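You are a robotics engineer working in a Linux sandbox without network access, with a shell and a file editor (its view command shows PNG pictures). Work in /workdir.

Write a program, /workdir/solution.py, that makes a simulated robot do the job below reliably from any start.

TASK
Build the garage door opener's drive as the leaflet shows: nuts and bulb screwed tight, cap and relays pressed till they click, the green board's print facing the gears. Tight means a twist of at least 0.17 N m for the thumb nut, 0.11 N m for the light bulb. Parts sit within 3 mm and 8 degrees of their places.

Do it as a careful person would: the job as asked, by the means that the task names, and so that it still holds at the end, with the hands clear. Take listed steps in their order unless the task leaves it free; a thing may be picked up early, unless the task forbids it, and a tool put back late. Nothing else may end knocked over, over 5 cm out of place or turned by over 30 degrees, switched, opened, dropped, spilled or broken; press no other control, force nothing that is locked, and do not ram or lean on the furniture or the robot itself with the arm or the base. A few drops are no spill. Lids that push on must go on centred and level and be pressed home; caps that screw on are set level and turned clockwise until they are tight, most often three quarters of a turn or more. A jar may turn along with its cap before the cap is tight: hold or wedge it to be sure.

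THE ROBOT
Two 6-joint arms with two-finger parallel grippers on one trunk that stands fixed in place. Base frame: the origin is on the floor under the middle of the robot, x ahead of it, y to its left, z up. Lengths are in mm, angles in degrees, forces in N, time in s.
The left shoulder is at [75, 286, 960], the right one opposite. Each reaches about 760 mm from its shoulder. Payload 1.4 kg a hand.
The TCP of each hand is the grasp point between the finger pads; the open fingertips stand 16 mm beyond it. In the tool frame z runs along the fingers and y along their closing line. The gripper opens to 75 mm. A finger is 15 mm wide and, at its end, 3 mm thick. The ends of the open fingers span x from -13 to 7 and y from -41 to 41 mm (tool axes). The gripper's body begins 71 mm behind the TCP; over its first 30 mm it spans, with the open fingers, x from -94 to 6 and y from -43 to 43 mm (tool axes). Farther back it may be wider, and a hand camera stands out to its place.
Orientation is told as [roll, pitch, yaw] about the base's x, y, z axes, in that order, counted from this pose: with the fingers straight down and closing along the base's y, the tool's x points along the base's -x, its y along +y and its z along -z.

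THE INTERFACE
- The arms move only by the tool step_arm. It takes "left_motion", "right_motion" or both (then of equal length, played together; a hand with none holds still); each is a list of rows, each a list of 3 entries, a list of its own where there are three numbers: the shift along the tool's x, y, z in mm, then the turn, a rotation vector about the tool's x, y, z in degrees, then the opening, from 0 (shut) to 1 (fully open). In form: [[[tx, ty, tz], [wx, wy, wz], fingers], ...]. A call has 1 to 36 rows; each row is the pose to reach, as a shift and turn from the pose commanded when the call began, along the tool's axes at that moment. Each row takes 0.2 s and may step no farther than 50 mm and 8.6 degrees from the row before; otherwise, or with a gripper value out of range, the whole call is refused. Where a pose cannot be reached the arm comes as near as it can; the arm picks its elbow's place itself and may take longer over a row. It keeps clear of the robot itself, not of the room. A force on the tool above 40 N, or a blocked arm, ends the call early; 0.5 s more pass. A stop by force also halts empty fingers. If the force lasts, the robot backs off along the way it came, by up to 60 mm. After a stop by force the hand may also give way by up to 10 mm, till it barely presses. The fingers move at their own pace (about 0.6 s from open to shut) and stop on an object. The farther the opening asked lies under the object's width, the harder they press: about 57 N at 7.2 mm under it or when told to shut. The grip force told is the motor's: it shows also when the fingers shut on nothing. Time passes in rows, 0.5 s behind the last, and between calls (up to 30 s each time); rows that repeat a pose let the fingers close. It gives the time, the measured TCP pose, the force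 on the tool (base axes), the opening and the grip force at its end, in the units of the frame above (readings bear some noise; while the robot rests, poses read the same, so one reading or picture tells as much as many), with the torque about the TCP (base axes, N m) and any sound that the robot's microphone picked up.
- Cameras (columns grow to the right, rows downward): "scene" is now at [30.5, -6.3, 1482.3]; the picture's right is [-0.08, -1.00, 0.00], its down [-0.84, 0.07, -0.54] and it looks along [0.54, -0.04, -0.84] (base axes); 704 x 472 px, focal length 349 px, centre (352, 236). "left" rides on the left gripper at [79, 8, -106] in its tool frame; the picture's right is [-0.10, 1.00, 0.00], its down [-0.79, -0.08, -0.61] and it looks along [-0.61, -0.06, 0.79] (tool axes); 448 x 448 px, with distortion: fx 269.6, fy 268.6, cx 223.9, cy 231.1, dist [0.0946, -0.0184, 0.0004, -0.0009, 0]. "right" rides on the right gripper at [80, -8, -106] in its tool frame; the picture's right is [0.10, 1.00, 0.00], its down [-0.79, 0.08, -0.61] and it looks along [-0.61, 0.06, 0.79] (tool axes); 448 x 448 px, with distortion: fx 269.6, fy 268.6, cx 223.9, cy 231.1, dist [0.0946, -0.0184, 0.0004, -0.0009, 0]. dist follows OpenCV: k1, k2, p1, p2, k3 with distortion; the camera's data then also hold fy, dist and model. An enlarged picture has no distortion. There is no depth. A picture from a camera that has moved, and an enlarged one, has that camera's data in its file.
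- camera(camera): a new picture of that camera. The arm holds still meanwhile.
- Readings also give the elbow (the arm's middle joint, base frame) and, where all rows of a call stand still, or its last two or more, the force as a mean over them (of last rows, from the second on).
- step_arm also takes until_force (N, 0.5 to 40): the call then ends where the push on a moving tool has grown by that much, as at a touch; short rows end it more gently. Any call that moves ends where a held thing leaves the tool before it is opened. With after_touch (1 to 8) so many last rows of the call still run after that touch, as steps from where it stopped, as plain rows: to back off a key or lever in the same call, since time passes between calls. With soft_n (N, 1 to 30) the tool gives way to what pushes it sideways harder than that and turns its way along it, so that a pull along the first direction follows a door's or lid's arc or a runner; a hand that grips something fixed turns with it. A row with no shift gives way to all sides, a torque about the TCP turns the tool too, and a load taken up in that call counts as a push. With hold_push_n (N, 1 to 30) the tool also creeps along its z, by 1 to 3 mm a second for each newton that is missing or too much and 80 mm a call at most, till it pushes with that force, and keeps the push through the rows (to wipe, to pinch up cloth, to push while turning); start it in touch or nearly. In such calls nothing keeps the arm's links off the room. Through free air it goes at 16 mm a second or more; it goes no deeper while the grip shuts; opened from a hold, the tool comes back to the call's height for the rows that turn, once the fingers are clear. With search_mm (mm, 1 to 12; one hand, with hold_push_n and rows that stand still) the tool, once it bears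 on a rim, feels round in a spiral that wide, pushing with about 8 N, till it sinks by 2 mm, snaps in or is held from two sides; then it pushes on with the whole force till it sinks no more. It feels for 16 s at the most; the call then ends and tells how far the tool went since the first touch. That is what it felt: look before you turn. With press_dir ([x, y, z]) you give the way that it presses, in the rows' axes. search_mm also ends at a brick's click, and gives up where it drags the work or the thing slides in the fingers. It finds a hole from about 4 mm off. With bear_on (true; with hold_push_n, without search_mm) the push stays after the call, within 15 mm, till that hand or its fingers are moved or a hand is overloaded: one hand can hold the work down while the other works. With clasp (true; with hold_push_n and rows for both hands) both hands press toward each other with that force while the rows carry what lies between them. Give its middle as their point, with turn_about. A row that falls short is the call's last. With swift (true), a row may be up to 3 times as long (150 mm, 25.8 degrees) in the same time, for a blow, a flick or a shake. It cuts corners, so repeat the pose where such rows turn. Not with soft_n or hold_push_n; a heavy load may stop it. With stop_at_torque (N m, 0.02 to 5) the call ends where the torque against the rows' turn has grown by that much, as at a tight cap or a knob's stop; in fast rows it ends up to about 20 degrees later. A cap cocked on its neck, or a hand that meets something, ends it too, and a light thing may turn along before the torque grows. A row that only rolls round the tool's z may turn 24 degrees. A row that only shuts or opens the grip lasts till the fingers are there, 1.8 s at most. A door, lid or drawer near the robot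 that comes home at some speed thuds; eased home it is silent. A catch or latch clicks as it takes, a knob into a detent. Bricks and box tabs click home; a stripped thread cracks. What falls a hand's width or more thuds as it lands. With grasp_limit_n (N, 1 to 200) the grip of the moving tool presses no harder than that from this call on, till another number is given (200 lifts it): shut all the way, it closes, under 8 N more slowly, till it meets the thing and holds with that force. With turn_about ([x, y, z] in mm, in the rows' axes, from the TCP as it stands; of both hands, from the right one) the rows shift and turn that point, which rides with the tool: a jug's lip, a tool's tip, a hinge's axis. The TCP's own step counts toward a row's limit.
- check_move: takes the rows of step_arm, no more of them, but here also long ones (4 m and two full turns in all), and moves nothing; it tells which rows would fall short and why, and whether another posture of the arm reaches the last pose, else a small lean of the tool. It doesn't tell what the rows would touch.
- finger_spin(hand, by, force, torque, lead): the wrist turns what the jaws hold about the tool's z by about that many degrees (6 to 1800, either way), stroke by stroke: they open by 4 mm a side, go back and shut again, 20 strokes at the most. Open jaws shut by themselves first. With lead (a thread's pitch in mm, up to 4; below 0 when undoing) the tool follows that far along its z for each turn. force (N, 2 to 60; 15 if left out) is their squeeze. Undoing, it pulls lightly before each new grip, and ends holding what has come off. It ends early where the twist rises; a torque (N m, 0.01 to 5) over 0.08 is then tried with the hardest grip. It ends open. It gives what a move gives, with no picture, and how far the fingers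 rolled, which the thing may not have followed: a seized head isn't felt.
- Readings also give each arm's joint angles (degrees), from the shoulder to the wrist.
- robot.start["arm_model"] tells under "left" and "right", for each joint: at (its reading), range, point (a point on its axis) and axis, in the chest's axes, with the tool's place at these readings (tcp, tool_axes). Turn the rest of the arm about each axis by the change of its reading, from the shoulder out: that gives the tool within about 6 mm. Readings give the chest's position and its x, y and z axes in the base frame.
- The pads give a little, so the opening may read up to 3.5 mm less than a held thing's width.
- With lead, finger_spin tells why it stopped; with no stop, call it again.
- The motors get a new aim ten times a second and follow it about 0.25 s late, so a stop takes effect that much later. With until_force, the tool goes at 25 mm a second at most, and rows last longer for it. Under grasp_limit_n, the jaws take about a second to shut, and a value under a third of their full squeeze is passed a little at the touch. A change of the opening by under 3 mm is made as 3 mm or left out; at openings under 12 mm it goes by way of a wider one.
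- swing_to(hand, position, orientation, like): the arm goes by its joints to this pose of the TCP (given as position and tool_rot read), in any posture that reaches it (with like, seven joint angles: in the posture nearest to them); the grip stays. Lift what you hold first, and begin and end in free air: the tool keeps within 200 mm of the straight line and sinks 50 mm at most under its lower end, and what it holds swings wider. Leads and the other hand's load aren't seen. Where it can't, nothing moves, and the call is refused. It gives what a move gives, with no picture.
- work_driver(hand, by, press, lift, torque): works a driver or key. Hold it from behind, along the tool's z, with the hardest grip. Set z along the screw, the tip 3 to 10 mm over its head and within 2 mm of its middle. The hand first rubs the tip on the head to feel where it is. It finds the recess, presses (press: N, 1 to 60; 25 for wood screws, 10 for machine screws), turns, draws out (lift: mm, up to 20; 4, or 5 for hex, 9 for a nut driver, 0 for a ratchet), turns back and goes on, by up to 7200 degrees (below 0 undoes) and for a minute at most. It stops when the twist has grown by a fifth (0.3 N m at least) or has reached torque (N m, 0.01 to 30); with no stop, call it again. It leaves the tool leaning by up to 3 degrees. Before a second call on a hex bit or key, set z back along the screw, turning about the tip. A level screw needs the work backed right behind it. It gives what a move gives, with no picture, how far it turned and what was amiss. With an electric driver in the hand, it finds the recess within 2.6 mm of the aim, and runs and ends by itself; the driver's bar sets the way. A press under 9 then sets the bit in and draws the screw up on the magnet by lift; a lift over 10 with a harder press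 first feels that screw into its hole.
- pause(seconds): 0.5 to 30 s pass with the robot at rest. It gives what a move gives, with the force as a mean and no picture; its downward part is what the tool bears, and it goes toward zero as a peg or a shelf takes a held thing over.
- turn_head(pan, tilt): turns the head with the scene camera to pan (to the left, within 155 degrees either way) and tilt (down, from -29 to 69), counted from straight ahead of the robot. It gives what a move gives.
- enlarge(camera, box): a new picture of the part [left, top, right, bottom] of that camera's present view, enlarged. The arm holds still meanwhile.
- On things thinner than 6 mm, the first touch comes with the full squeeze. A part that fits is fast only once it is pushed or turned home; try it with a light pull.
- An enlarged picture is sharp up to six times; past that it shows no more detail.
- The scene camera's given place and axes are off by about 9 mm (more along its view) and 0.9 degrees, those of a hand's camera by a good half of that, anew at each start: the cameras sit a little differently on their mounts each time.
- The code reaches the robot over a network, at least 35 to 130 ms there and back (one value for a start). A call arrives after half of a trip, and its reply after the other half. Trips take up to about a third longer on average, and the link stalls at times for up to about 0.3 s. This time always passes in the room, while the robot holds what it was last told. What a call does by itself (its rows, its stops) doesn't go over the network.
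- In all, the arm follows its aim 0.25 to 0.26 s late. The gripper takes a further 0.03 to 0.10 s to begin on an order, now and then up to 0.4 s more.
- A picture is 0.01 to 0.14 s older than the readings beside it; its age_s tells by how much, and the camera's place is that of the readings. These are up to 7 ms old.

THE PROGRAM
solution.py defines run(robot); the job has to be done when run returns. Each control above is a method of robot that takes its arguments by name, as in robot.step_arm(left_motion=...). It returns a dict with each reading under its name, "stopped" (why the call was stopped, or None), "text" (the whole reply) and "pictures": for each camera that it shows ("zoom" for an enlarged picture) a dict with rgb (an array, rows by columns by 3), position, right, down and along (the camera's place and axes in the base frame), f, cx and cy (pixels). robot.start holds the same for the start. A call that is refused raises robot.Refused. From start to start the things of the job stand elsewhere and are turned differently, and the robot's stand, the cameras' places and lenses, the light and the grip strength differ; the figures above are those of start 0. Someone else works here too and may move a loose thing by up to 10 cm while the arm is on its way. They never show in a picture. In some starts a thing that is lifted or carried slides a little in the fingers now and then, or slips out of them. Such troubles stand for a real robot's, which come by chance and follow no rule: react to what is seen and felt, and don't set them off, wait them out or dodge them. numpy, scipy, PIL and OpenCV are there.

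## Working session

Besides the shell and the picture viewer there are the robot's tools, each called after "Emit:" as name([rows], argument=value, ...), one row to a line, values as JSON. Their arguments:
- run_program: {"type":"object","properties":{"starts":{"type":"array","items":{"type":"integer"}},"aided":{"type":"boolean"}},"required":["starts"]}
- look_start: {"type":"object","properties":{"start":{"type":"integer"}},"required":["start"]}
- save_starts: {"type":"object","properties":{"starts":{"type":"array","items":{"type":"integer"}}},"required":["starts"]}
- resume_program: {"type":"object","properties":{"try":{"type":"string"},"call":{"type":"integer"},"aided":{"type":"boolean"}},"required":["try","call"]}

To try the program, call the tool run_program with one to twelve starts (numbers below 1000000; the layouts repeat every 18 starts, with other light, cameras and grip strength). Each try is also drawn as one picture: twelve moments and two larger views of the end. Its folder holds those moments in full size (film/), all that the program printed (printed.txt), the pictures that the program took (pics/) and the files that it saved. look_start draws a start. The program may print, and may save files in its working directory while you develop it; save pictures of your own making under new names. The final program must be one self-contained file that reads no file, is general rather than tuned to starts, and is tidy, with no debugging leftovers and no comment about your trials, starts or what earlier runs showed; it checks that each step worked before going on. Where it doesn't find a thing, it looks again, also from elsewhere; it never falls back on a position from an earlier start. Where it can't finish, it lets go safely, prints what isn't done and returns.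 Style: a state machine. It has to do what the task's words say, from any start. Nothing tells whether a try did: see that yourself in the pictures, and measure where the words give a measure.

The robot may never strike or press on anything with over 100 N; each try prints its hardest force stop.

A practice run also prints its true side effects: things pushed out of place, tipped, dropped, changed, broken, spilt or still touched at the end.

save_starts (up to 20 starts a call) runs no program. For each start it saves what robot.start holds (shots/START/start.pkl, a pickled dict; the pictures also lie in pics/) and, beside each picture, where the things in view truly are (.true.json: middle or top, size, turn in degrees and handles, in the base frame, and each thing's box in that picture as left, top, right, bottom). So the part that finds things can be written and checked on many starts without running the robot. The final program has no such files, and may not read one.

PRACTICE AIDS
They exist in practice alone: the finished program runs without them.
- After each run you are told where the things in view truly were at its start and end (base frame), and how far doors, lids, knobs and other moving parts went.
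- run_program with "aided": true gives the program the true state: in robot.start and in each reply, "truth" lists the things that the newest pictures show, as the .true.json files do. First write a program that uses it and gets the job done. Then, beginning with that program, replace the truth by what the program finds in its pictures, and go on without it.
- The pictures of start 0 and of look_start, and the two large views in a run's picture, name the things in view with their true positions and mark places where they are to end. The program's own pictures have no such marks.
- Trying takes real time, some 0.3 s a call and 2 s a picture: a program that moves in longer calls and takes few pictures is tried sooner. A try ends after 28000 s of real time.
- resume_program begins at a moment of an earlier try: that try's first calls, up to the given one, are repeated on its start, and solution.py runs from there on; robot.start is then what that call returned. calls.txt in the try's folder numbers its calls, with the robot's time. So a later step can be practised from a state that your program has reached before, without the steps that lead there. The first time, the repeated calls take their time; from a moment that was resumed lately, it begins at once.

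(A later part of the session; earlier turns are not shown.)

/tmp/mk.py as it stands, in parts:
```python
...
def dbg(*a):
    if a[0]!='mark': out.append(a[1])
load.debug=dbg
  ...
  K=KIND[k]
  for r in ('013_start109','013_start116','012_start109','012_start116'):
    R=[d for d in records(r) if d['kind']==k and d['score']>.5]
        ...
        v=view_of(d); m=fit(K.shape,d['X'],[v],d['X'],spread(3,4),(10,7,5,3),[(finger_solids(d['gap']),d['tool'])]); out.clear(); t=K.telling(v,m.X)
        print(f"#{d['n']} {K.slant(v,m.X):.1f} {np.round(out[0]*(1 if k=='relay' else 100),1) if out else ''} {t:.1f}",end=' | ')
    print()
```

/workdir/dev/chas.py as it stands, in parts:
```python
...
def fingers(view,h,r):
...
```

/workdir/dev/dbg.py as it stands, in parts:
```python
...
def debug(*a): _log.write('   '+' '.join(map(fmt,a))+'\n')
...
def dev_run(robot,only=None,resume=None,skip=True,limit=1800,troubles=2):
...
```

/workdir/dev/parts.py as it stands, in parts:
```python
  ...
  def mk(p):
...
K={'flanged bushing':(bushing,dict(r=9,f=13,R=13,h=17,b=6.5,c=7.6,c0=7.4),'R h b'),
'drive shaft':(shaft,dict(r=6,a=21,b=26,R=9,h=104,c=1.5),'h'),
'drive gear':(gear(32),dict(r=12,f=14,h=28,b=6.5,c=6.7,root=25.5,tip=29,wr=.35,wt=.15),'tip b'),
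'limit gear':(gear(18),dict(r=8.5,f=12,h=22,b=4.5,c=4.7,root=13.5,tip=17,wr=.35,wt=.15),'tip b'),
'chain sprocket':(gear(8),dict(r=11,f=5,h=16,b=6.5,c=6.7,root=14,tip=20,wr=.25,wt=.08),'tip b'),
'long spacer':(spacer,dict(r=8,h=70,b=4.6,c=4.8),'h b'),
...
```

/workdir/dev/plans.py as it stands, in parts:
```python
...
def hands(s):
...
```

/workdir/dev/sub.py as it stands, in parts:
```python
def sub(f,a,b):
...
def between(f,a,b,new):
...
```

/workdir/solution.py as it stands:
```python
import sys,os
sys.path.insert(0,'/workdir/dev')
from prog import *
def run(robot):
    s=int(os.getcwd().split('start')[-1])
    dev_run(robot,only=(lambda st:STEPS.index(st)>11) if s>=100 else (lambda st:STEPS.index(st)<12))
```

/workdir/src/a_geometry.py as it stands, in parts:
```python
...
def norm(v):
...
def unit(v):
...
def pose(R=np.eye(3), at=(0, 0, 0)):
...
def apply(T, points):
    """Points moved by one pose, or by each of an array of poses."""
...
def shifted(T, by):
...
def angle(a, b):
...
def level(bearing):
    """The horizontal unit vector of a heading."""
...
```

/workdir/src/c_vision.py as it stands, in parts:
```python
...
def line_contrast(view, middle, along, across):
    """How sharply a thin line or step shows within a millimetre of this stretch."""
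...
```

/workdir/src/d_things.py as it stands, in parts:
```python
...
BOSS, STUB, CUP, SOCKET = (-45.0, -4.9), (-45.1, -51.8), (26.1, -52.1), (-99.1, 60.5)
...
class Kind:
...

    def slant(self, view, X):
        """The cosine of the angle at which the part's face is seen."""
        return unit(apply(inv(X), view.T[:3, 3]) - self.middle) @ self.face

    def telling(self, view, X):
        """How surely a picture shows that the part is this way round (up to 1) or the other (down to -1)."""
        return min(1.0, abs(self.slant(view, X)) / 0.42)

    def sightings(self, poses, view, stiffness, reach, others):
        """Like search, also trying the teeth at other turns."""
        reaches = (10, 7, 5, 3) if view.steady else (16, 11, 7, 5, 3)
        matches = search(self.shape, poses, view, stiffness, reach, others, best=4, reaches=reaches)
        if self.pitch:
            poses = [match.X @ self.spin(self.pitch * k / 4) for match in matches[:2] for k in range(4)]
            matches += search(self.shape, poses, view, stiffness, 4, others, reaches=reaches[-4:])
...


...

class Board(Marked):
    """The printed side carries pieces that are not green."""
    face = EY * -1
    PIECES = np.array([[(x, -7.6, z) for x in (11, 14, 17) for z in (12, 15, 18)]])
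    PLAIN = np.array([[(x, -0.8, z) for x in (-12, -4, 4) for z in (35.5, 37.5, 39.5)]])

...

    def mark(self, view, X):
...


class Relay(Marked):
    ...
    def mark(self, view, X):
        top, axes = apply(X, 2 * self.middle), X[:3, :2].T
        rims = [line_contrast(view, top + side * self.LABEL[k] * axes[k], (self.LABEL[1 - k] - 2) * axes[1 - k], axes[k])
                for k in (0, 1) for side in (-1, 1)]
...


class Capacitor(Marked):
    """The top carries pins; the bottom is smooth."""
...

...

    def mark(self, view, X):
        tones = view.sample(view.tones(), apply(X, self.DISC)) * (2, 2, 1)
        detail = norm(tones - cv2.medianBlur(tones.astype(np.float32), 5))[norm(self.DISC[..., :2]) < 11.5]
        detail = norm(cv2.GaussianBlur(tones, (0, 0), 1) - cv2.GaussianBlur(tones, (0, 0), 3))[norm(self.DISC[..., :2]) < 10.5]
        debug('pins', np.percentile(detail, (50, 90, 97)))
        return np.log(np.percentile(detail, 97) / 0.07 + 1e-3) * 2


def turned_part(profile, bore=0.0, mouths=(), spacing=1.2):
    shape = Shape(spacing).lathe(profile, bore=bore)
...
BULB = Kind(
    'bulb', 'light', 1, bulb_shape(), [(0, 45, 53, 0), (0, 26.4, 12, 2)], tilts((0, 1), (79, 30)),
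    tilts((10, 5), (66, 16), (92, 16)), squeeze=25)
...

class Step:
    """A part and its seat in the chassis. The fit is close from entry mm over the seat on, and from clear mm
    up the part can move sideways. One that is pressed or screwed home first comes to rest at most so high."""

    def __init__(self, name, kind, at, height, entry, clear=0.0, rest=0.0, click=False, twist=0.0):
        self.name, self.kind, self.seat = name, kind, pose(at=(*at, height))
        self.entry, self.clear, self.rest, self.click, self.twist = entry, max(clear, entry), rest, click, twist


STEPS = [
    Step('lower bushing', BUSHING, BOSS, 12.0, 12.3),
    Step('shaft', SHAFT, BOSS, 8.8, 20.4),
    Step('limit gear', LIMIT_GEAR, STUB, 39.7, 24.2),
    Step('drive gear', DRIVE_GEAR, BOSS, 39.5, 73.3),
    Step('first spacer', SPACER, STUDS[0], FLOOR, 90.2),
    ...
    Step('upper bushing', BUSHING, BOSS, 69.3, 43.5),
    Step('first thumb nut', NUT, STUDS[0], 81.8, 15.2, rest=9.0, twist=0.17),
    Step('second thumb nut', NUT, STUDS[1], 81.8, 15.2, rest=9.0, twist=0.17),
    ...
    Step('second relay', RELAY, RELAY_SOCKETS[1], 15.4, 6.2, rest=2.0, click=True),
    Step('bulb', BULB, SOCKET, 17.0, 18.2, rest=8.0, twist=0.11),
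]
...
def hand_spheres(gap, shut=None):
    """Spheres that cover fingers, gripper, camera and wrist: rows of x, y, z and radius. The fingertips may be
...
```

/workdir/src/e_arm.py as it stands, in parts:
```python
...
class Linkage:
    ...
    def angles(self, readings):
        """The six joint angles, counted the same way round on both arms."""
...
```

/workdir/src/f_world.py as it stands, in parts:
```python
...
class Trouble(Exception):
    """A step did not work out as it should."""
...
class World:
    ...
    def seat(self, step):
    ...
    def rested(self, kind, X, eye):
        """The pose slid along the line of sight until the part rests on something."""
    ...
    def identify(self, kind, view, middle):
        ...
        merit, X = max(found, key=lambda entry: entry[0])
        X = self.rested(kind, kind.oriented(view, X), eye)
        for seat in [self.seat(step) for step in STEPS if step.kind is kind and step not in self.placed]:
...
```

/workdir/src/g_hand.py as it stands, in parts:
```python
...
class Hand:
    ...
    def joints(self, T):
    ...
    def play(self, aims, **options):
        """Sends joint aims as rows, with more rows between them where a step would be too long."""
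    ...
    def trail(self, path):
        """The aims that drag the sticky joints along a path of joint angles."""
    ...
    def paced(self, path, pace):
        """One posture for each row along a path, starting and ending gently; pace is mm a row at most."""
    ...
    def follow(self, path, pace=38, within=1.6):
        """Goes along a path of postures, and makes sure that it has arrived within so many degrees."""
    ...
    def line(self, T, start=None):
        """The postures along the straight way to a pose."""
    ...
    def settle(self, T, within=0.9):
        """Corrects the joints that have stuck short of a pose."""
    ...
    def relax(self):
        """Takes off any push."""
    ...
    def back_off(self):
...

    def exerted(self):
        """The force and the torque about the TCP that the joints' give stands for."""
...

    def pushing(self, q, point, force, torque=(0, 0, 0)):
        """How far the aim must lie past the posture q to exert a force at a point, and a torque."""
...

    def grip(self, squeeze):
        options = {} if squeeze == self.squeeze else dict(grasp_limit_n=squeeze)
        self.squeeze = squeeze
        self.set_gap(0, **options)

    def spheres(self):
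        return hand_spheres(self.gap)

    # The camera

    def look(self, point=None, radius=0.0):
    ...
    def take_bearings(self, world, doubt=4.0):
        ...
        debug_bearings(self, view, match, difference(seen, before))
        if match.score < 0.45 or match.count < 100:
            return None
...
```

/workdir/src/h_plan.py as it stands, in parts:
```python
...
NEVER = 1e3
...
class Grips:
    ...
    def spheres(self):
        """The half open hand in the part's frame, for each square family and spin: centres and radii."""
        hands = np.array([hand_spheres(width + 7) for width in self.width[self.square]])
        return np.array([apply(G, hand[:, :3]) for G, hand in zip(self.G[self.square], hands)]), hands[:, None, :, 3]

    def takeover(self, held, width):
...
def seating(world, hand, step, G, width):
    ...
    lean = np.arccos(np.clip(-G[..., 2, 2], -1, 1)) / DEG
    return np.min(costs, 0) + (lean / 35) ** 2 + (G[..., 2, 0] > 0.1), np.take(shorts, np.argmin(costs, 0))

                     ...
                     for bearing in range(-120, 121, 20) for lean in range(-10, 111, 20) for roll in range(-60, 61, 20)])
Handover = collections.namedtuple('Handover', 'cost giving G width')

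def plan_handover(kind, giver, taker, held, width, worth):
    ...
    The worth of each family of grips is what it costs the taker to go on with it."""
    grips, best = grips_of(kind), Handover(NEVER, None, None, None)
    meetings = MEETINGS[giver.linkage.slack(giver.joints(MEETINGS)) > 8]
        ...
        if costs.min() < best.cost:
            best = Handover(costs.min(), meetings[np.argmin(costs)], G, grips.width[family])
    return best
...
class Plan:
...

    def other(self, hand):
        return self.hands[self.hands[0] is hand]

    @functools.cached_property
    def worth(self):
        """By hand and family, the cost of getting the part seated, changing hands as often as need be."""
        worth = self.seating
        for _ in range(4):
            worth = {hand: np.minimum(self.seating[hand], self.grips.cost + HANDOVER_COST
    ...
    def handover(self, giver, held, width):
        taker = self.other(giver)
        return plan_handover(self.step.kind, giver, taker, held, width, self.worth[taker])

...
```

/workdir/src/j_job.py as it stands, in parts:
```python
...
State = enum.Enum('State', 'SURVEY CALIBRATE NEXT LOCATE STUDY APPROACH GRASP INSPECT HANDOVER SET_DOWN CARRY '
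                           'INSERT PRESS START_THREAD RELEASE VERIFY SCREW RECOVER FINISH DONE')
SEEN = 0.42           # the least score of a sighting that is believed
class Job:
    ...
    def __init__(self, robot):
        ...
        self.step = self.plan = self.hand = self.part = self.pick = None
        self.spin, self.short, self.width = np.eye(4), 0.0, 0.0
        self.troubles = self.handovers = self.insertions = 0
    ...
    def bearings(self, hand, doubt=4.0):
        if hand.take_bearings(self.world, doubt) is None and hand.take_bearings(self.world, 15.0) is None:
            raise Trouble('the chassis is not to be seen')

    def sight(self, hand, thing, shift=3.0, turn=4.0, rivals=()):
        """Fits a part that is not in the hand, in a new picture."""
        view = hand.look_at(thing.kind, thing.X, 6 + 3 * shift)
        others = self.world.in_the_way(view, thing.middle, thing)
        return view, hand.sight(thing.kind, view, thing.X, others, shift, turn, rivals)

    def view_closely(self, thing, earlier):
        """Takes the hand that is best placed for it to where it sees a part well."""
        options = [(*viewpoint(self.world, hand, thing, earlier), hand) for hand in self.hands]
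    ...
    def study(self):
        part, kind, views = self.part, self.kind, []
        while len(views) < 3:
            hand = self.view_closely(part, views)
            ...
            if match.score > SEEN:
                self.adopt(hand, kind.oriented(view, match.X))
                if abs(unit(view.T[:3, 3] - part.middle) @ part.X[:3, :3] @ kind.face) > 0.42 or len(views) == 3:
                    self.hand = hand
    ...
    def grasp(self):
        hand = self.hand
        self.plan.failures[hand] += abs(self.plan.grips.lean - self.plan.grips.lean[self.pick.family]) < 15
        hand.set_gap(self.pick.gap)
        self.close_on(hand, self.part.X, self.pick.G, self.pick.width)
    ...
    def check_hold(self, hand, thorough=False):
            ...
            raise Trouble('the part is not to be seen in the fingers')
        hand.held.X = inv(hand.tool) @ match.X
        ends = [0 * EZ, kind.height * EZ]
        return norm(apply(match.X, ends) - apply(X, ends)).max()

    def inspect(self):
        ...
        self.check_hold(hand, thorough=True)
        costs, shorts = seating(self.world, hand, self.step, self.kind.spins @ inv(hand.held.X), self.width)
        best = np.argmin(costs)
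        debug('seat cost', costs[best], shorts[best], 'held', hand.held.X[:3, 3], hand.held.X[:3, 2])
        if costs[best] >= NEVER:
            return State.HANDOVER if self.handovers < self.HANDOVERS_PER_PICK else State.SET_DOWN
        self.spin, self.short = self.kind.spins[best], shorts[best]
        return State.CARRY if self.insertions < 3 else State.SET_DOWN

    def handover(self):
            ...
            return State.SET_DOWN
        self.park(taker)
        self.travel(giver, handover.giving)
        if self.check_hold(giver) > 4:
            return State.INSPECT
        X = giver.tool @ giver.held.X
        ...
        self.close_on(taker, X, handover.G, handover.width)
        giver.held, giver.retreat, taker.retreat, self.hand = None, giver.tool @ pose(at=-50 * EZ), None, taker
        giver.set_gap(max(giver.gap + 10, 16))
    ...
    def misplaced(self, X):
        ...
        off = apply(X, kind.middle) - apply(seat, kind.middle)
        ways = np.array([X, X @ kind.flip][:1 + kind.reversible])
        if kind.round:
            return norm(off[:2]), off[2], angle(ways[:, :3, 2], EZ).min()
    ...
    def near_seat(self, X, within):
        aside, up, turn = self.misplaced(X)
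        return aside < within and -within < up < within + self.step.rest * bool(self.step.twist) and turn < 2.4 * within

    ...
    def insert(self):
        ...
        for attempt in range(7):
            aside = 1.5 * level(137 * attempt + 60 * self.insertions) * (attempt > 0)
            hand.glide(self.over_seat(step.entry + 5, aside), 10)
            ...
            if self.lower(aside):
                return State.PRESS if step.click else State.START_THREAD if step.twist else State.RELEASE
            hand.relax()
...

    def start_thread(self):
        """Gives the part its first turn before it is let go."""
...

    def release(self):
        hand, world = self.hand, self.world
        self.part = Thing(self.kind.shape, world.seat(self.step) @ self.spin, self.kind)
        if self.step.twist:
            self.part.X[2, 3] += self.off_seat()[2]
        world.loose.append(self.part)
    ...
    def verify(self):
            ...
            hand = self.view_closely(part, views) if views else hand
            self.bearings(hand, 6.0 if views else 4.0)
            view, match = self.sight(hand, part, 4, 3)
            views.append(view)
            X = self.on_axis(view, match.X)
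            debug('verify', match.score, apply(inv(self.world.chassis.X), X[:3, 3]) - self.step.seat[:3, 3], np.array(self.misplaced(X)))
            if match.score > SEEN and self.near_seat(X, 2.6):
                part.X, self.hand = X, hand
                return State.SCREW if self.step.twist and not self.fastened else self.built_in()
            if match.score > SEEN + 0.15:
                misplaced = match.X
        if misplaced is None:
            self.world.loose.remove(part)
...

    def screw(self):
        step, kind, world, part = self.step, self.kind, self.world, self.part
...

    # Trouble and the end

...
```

```bash
cd /workdir/dev; export OMP_NUM_THREADS=1; python - <<'E'
from sub import *
between('d_things.py',"    def slant(self, view, X):","    def sightings",'''    def slant(self, view, X):
        """The cosine of the angle at which the part's face is seen."""
        return unit(apply(inv(X), view.T[:3, 3]) - self.middle) @ self.face

    def telling(self, view, X):
        """How surely a picture shows that the part is this way round (up to 1) or the other (down to -1)."""
        return np.clip((abs(self.slant(view, X)) - 0.15) / 0.45, 0, 1)

    def ways(self, X):
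        """The poses that come to the same."""
        return np.array([X, X @ self.flip][:1 + self.reversible])

''')
between('d_things.py',"    def telling(self, view, X):\n        slant = self","class Board",'''    def telling(self, view, X):
        weight, facing = super().telling(view, X), self.slant(view, X) > 0
        if weight == 0:
            return 0.0
        shown = np.clip(self.mark(view, X if facing else X @ self.flip), -0.8, 1)
        debug('mark', self.slant(view, X), shown)
        return weight * (shown if facing else -shown)


''')
sub('d_things.py',"    face = EY * -1\n","    face = -EY\n")
between('d_things.py',"        rims = [line_contrast","class Capacitor",'''        near, grain, far = np.array([
            [line_contrast(view, top + side * self.LABEL[k] * axes[k], (self.LABEL[1 - k] - 2) * axes[1 - k], axes[k])
             for k in (0, 1)] for side in (-1, 0, 1)])
        debug('label', np.sort([*near, *far]) * 100, grain * 100)
        return 2 * np.log(np.sort([*near, *far])[2] / (0.012 + 1.5 * grain.mean()) + 1e-3)


''')
between('d_things.py',"        detail = norm(tones - cv2.medianBlur","def turned_part",'''        detail = norm(cv2.GaussianBlur(tones, (0, 0), 1) - cv2.GaussianBlur(tones, (0, 0), 3))
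        return 2 * np.log(np.percentile(detail[norm(self.DISC[..., :2]) < 10.5], 97) / 0.07 + 1e-3)


''')
sub('f_world.py',"X = self.rested(kind, kind.oriented(view, X), eye)","X = self.rested(kind, max(kind.ways(X), key=lambda way: way[2, 2]), eye)")
between('d_things.py',"class Step:","STEPS = [",'''class Step:
    """A part and its seat in the chassis. The fit is close from entry mm over the seat on, and from clear mm
    up the part can move sideways. One that is pressed or screwed home first comes to rest at most so high."""

    def __init__(self, name, kind, at, height, entry, clear=0.0, rest=0.0, click=False, thread=None):
        self.name, self.kind, self.seat = name, kind, pose(at=(*at, height))
        self.entry, self.clear, self.rest, self.click, self.thread = entry, max(clear, entry), rest, click, thread


Thread = collections.namedtuple('Thread', 'lead tight squeeze')     # mm a turn, N m, N
NUT_THREAD, BULB_THREAD = Thread(1.25, 0.17, 44), Thread(3.6, 0.11, 14)
''')
s=open('/workdir/src/d_things.py').read()
s=s.replace("rest=9.0, twist=0.17","rest=8.0, thread=NUT_THREAD").replace("Step('bulb', BULB, SOCKET, 17.0, 18.2, rest=8.0, twist=0.11)","Step('bulb', BULB, SOCKET, 16.4, 18.8, rest=9.5, thread=BULB_THREAD)")
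open('/workdir/src/d_things.py','w').write(s)
# hand
between('g_hand.py',"    def exerted(self):","    def pushing","")
sub('g_hand.py',"match.count < 100","match.count < 40")
sub('g_hand.py','''    def grip(self, squeeze):
        options = {} if squeeze == self.squeeze else dict(grasp_limit_n=squeeze)
        self.squeeze = squeeze
        self.set_gap(0, **options)
''','''    def grip(self, squeeze):
        options = {} if squeeze == self.squeeze else dict(grasp_limit_n=squeeze)
        self.squeeze = squeeze
        self.set_gap(0, **options)

    @property
    def twist(self):
        """The torque with which the hand turns something clockwise."""
        return self.reply[self.side + '_torque'][2]
''')
# plan
sub('h_plan.py',"""        hands = np.array([hand_spheres(width + 7) for width in self.width[self.square]])
""","""        hands = np.array([hand_spheres(width + 7) for width in self.width[self.square]])
        hands[..., 3] += np.interp(hands[..., 2], (-90, -20), (22, 0))
""")
sub('h_plan.py','''"""The half open hand in the part's frame, for each square family and spin: centres and radii."""''','''"""The half open hand in the part's frame, for each square family and spin: centres and radii. Its body
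        needs more room than its fingers."""''')
sub('h_plan.py',"return np.min(costs, 0) + (lean / 35) ** 2 + (G[..., 2, 0] > 0.1), np.take","return np.min(costs, 0) + (lean / 35) ** 2 + (G[..., 2, 0] > 0.1) + 8 * (width < 5), np.take")
sub('h_plan.py',"'cost giving G width')","'cost giving family G width')")
sub('h_plan.py',"Handover(NEVER, None, None, None)","Handover(NEVER, *[None] * 4)")
sub('h_plan.py',"meetings[np.argmin(costs)], G, grips.width[family])","meetings[np.argmin(costs)], family, G, grips.width[family])")
sub('h_plan.py',"held, width, self.worth[taker])","held, width, self.worth[taker] + 4 * self.failures[taker])")
sub('h_plan.py',"""    def other(self, hand):
        return self.hands[self.hands[0] is hand]
""",'''    def other(self, hand):
        return self.hands[self.hands[0] is hand]

    def count_try(self, hand, family, count=1):
        """Makes grips like this one dearer."""
        grips = self.grips
        self.failures[hand] += count * ((abs(grips.lean - grips.lean[family]) < 15) & (grips.width == grips.width[family]))
''')
# job
sub('j_job.py',"INSERT PRESS START_THREAD RELEASE","INSERT PRESS RELEASE")
sub('j_job.py',"self.spin, self.short, self.width = np.eye(4), 0.0, 0.0","self.spin, self.short, self.width, self.conviction = np.eye(4), 0.0, 0.0, 0.0")
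sub('j_job.py',"""        if hand.take_bearings(self.world, doubt) is None and hand.take_bearings(self.world, 15.0) is None:
            raise Trouble('the chassis is not to be seen')
""","""        if hand.take_bearings(self.world, doubt) is None and hand.take_bearings(self.world, 15.0) is None:
            raise Trouble('the chassis is not to be seen')

    def way_round(self, view, X, before):
        \"\"\"A sighted pose, turned over if the pictures so far speak for that.\"\"\"
        kind = self.kind
        agreement = round(kind.face @ X[:3, :3].T @ before[:3, :3] @ kind.face)
        conviction = self.conviction * agreement + kind.telling(view, X)
        self.conviction = min(abs(conviction), 2.0)
        return X @ kind.flip if conviction < 0 else X
""")
sub('j_job.py',"""        part, kind, views = self.part, self.kind, []
        while len(views) < 3:""","""        part, kind, views, self.conviction = self.part, self.kind, [], 0.0
        while len(views) < 3:""")
sub('j_job.py',"""                self.adopt(hand, kind.oriented(view, match.X))
                if abs(unit(view.T[:3, 3] - part.middle) @ part.X[:3, :3] @ kind.face) > 0.42 or len(views) == 3:""","""                self.adopt(hand, max(kind.ways(self.way_round(view, match.X, part.X)), key=lambda way: way[2, 2]))
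                if self.conviction > 0.6 or len(views) == 3:""")
sub('j_job.py',"        self.plan.failures[hand] += abs(self.plan.grips.lean - self.plan.grips.lean[self.pick.family]) < 15\n","        self.plan.count_try(hand, self.pick.family)\n")
sub('j_job.py',"""        hand.held.X = inv(hand.tool) @ match.X
        ends = [0 * EZ, kind.height * EZ]
        return norm(apply(match.X, ends) - apply(X, ends)).max()""","""        seen = self.way_round(view, match.X, X)
        hand.held.X = inv(hand.tool) @ seen
        return norm(apply(seen, kind.skin) - apply(X, kind.skin)).max() if not kind.round else norm(
            apply(seen, [0 * EZ, kind.height * EZ]) - apply(X, [0 * EZ, kind.height * EZ])).max()""")
sub('j_job.py',"""        costs, shorts = seating(self.world, hand, self.step, self.kind.spins @ inv(hand.held.X), self.width)
        best = np.argmin(costs)
        debug('seat cost', costs[best], shorts[best], 'held', hand.held.X[:3, 3], hand.held.X[:3, 2])
        if costs[best] >= NEVER:
            return State.HANDOVER if self.handovers < self.HANDOVERS_PER_PICK else State.SET_DOWN
        self.spin, self.short = self.kind.spins[best], shorts[best]
""","""        ways = self.kind.ways(hand.held.X)
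        costs, shorts = seating(self.world, hand, self.step, self.kind.spins @ inv(ways)[:, None], self.width)
        way, spin = best = np.unravel_index(np.argmin(costs), costs.shape)
        debug('seat cost', costs[best], shorts[best], 'held', hand.held.X[:3, 3], hand.held.X[:3, 2])
        if costs[best] >= NEVER:
            return State.HANDOVER if self.handovers < self.HANDOVERS_PER_PICK else State.SET_DOWN
        hand.held.X, self.spin, self.short = ways[way], self.kind.spins[spin], shorts[best]
""")
sub('j_job.py',"""        self.park(taker)
        self.travel(giver, handover.giving)
""","""        self.park(taker)
        self.plan.count_try(taker, handover.family)
        self.travel(giver, handover.giving)
""")
sub('j_job.py',"""        giver.held, giver.retreat, taker.retreat, self.hand""","""        self.plan.count_try(taker, handover.family, -1)
        giver.held, giver.retreat, taker.retreat, self.hand""")
sub('j_job.py',"        ways = np.array([X, X @ kind.flip][:1 + kind.reversible])\n","        ways = kind.ways(X)\n")
sub('j_job.py',"self.step.rest * bool(self.step.twist)","self.step.rest * bool(self.step.thread)")
sub('j_job.py',"aside = 1.5 * level(137 * attempt + 60 * self.insertions) * (attempt > 0)","aside = (1.2 + 0.25 * attempt) * level(137 * attempt + 60 * self.insertions) * (attempt > 0)")
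sub('j_job.py',"return State.PRESS if step.click else State.START_THREAD if step.twist else State.RELEASE","return State.PRESS if step.click else State.RELEASE")
between('j_job.py',"    def start_thread(self):","    def release","")
sub('j_job.py',"""        if self.step.twist:
            self.part.X[2, 3] += self.off_seat()[2]""","""        if self.step.thread:
            self.part.X[2, 3] += min(self.off_seat()[2], self.step.rest)""")
sub('j_job.py',"""            self.bearings(hand, 6.0 if views else 4.0)
            view, match = self.sight(hand, part, 4, 3)
            views.append(view)
            X = self.on_axis(view, match.X)
""","""            oriented = hand.take_bearings(self.world, 6.0 if views else 4.0) is not None
            view, match = self.sight(hand, part, 4, 3)
            views.append(view)
            if not oriented or match.score < SEEN:
                continue
            X = self.way_round(view, self.on_axis(view, match.X), part.X)
""")
sub('j_job.py',"""            if match.score > SEEN and self.near_seat(X, 2.6):
                part.X, self.hand = X, hand
                return State.SCREW if self.step.twist and not self.fastened else self.built_in()
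            if match.score > SEEN + 0.15:
                misplaced = match.X
""","""            if self.near_seat(X, 2.6):
                part.X, self.hand = X, hand
                return State.SCREW if self.step.thread and not self.fastened else self.built_in()
            if match.score > SEEN + 0.15:
                misplaced = X
""")
between('j_job.py',"    def screw(self):","    # Trouble and the end",'''    def stroke(self, hand, poses, squeeze, push, pieces):
        """Grips the part, turns it through these poses and comes back open. Tells the greatest twist that it felt."""
        path, twists = hand.joints(poses), []
        if not np.isfinite(path).all():
            raise Trouble(f'the {hand.side} arm cannot reach that far')
        hand.grip(squeeze)
        if not -7 < hand.gap - self.width < 3:
            raise Trouble('the fingers did not close on the part')
        aims = hand.trail(hand.paced(path, 42))
        for batch in np.array_split(aims + [hand.pushing(q, self.part.middle, -push * EZ) for q in aims], pieces):
            hand.play(batch)
            twists.append(hand.twist)
        hand.relax()
        hand.set_gap(self.width + 10)
        hand.follow(path[::-1], 44)
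        debug('stroke', squeeze, np.array(twists), hand.q - path[0])
        return max(twists)

    def screw(self):
        """Turns the part on, stroke by stroke. The squeeze lets the fingers slip well before the thread is harmed."""
        world, part, thread = self.world, self.part, self.step.thread
        stroke = plan_stroke(world, self.hands, self.step)
        hand, self.width, height = stroke.hand, stroke.width, self.misplaced(part.X)[1]
        advance, squeeze, push = thread.lead * np.ptp(stroke.angles) / 360, thread.squeeze, 2.0
        debug('screwing', hand.side, stroke.angles[[0, -1]], angle(stroke.G[:3, 2], -EZ))

        def grips(lift=0.0):
            return shifted(world.seat(self.step), (max(height, 0) + lift) * EZ) @ self.kind.spin(stroke.angles) @ stroke.G

        self.hand = hand
        self.park(self.plan.other(hand))
        hand.set_gap(max(self.width + 14, 55))
        self.travel(hand, grips(35)[0])
        hand.retreat = hand.tool
        self.bearings(hand, 6.0)
        hand.set_gap(self.width + 10)
        idle, twist, stalls, expected = [0.08], 0.0, 0, np.inf
        while stalls < 7:
            hand.follow(hand.line(grips()[0]), 10)
            hand.take_bearings(world)
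            view, match = self.sight(hand, part, 2.5, 2)
            if match.score < SEEN - 0.05:
                raise Trouble('the part is not to be seen on its thread')
            part.X = self.on_axis(view, match.X)
            before, height = height, self.misplaced(part.X)[1]
            debug('height', height, twist, np.median(idle))
            if height < 1.2 and twist - np.median(idle) > 1.45 * thread.tight:
                self.fastened = True
                hand.back_off()
                return State.VERIFY
            if height > (before + expected) / 2 - 0.1:
                stalls += 1
                squeeze, push = squeeze * (1.15 if height < 1.2 else 1), min(push + 1.5, 7)
            hand.settle(grips()[0])
            count = int(np.clip(height / advance, 1, 5))
            twists = [self.stroke(hand, grips(-k * advance), squeeze, push, 4 if height < advance else 1) for k in range(count)]
            idle += twists * bool(height > (count + 1) * advance)
            twist, expected = max(twists), max(height - count * advance, 0)
        raise Trouble('the part does not screw home')

''')
s=open('/workdir/solution.py').read()
open('/workdir/solution.py','w').write('''import sys,os
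sys.path.insert(0,'/workdir/dev')
from prog import *
def run(robot):
    s=int(os.getcwd().split('start')[-1])
    dev_run(robot,only=(lambda st:STEPS.index(st)>11) if s>=100 else None,limit=3000)
''')
s=open('/tmp/mk.py').read().replace("out.append(a[1])","out.append(np.r_[a[1][2],a[2]])").replace("[:26]","[:22]").replace("if out else ''} {t:.1f}","if out else ''} {t*np.sign(K.slant(v,m.X)):.1f}")
open('/tmp/mk.py','w').write(s.replace("('013_start109','013_start116','012_start109','012_start116')","('013_start109','013_start116')"))
E
python /tmp/mk.py relay | sed -E 's/ +/ /g'; sed -n 1,30p fake.py | cut -c1-200; sed -n 1,28p plans.py | cut -c1-220
```

```text
013_start109 #86 0.6 [3.6 0.8 0.5] 1.0 | #87 0.3 [5.1 0.2 2.1] 0.4 | #88 0.4 [4.9 0.2 2.3] 0.4 | #89 0.5 [7.3 0.2 1. ] 0.7 | #90 0.5 [5.7 0.2 1.1] 0.7 | #91 0.9 [15.8 1.1 1.7] 1.0 | #92 0.9 [15.4 1.6 1.8] 1.0 | #93 0.8 [11.3 2.2 2.3] 1.0 | #95 0.8 [18.8 3.2 2.7] 1.0 | #98 0.8 [19.1 3. 1.9] 1.0 | #100 0.8 [10.4 0.9 1. ] 1.0 | #101 -0.1 -0.0 | #102 -0.5 [3.2 0.8 0.4] 0.6 | #103 -0.4 [5.5 0.4 1.8] 0.6 | #104 -0.5 [10.4 0.6 1.5] 0.8 | #105 -0.6 [9.9 0.4 0.8] 1.0 | #106 -0.6 [7.4 0.6 1.1] 1.0 | #107 0.8 [0.8 1. 0.8] -0.8 | #108 0.7 [0.8 1.3 0.7] -0.8 | #109 0.7 [2.1 1.9 1.9] -0.8 | #111 0.7 [2.3 2.3 1.2] -0.8 | #114 0.6 [2.1 1.6 1.1] -0.8 | 
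013_start116 #71 -0.7 [0.6 0.4 0.7] -0.8 | #72 0.5 [10.3 0.3 1.4] 0.7 | #73 0.5 [8.5 0.4 1.2] 0.9 | #74 0.7 [16.7 0.5 0.9] 1.0 | #75 0.7 [15.4 0.6 0.8] 1.0 | #76 0.5 [6.1 0.9 0.4] 0.7 | #77 0.4 [6.7 1.1 0.3] 0.6 | #78 0.3 [5.7 2. 0.2] 0.3 | #80 0.3 [9.8 0.9 0.1] 0.3 | #83 0.4 [4.6 0.6 0.1] 0.5 | #84 -0.7 [9.2 0.5 1.1] 1.0 | #85 0.8 [13.8 1. 1.3] 1.0 | #86 0.9 [12.9 0.9 1. ] 1.0 | #87 1.0 [11.7 0.9 1.2] 1.0 | #89 1.0 [30.6 0.6 0.6] 1.0 | #92 1.0 [19.4 0.6 0.7] 1.0 | 
from parts import *
class Fake:
    def __init__(s,run):
        P=[loadpic(f) for f in sorted(glob.glob(f'/workdir/runs/{run}/pics/*.png')) if ('scene' in f or 'zoom' in f) and '000_' not in f]
        s.base=[p for p in P if p['rgb'].shape[1]==704 and p['cx']==352 and p['cy']==236][0]
        s.P=sorted([p for p in P if p['rgb'].shape[1]==704],key=lambda p:p['f'])
    def turn_head(s,**k): pass
    def camera(s,camera): return {'pictures':{'scene':s.base}}
    def enlarge(s,camera,box):
        k=704/(box[2]-box[0]); f=s.base['f']*k; c=(np.array([352,236])-box[:2])*k; out=np.zeros((472,704,3),np.uint8)
        for p in s.P:
            a=f/p['f']; im=p['rgb'] if a>.8 else cv2.GaussianBlur(p['rgb'],(0,0),.35/a)
            M=np.array([[a,0,c[0]-.5-a*(p['cx']-.5)],[0,a,c[1]-.5-a*(p['cy']-.5)]])
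            m=cv2.warpAffine(np.ones((472,704),np.uint8),M,(704,472),flags=cv2.INTER_NEAREST); m=cv2.erode(m,np.ones((5,5)))>0
            out[m]=cv2.warpAffine(im,M,(704,472),flags=cv2.INTER_CUBIC,borderMode=cv2.BORDER_REPLICATE)[m]
        return {'pictures':{'zoom':{**s.base,'rgb':out,'f':f,'cx':c[0],'cy':c[1]}}}
NAMES={'bushing':'flanged bushing','shaft':'drive shaft','sprocket':'chain sprocket','spacer':'long spacer','plate':'bearing plate','cap':'shaft cap','board':'logic board','capacitor':'start capacitor
def report(W,s,quiet=True):
    T=truth(s%18); ch=[t for t in T if t['name']=='opener chassis'][0]; C=pose(turns(2,ch['yaw']),ch['centre'][:2]+[740]); fix=C@inv(W.chassis.X); out=[]
    for th in W.loose:
        c=apply(fix@th.X,th.kind.middle); L=[t for t in T if t['name']==NAMES.get(th.kind.name,th.kind.name)]; tilt=angle(th.X[:3,2],EZ)
        t=min(L,key=lambda t:norm(c-t['centre']),default=None)
        if t is None or norm(c-t['centre'])>30: out.append(f'{th.kind.name}? {c.round()} t{tilt:.0f}'); continue
        d=c-t['centre']; dt=tilt-t.get('tilt',0)
        if not quiet or norm(d)>6 or abs(dt)>8: out.append(f'{th.kind.name} d{d.round()} t{tilt:.0f}/{t.get("tilt",0)}')
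    print(s,len(W.loose),'chassis',difference(W.chassis.X,C).round(1)[[0,1,2,5]],'; '.join(out))
def show(W,views):
    return [draw(v,[(t.shape,t.X) for t in W.things()],1) for v in views]
if __name__=='__main__':
    ims=[]
from fake import *
class R: pass
def hands(s):
    r=R(); r.start=pickle.load(open(f'/workdir/shots/{s}/start.pkl','rb')); return [Hand(r,'left'),Hand(r,'right')]
def world(run):
    f=f'/tmp/W_{run}.pkl'; W=World(Fake(run)); W.turn_head(0,57); W.find_fixtures()
    if os.path.exists(f): W.loose=[Thing(KINDS[k].shape,X,KINDS[k]) for k,X in pickle.load(open(f,'rb'))]
    else: W.review(True); W.find_parts({k:k.count for k in KINDS},W.views,W.look_at); pickle.dump([(KINDS.index(t.kind),t.X) for t in W.loose],open(f,'wb')); report(W,int(run.split('start')[1]))
    return W
if __name__=='__main__':
  for run in sys.argv[1:]:
    W=world(run); H=hands(int(run.split('start')[1])%18); out=[]; t=time.process_time()
    for st in STEPS:
        P=Plan(W,H,st); c=[(P.pick(t,H),t) for t in W.loose if t.kind is st.kind]
        if c:
            p,th=min(c,key=lambda a:a[0].cost); W.loose.remove(th)
            if p.cost<9: pass
            elif p.cost<NEVER: out.append(f"{st.name[-7:]}:{p.hand.side[0]}{P.grips.lean[p.family]}{'' if P.seating[p.hand][p.family]<p.cost else 'H'}={p.cost:.0f}")
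            else: out.append(f"{st.name}:NEVER(seat {P.seating[H[0]].min():.0f},{P.seating[H[1]].min():.0f} pick {[len(P.picks(h,th,None)) for h in H]})")
        if c and min(viewpoint(W,h,th,[])[0] for h in H)>8: out.append('view%.0f'%min(viewpoint(W,h,th,[])[0] for h in H))
        if st.twist:
            try: k=plan_stroke(W,H,st); out.append(f'<{k.hand.side[0]}{np.ptp(k.angles):.0f}@{angle(-k.G[:3,2],EZ):.0f}>')
            except Trouble: out.append('<NOSTROKE>')
        W.placed[st]=Thing(st.kind.shape,W.seat(st),st.kind)
    print(run,round(time.process_time()-t),' '.join(out))
def upto(run,name):
    W=world(run); H=hands(int(run.split('start')[1])%18)
    for st in STEPS:
```

```bash
cd /workdir; wc -l src/* dev/*.py; ls runs | tail -20
```

```text
   138 src/a_geometry.py
   157 src/b_shape.py
   239 src/c_vision.py
   353 src/d_things.py
   115 src/e_arm.py
   316 src/f_world.py
   213 src/g_hand.py
   291 src/h_plan.py
   544 src/j_job.py
     9 dev/a_.py
    30 dev/bundle.py
    60 dev/chas.py
    88 dev/dbg.py
    27 dev/dims.py
    22 dev/dims2.py
    22 dev/ex.py
    35 dev/fake.py
    14 dev/hyp.py
    28 dev/kin0.py
     9 dev/ld.py
    17 dev/load.py
    13 dev/mont.py
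    13 dev/obs.py
   100 dev/parts.py
    37 dev/plans.py
     4 dev/prog.py
    34 dev/seen.py
     4 dev/sub.py
     7 dev/t.py
  2939 total
010_start8
011_start10
011_start11
011_start12
011_start13
011_start14
011_start15
011_start16
011_start17
011_start9
012_start109
012_start116
012_start13
012_start3
013_start0
013_start109
013_start116
013_start13
013_start3
013_start4
```

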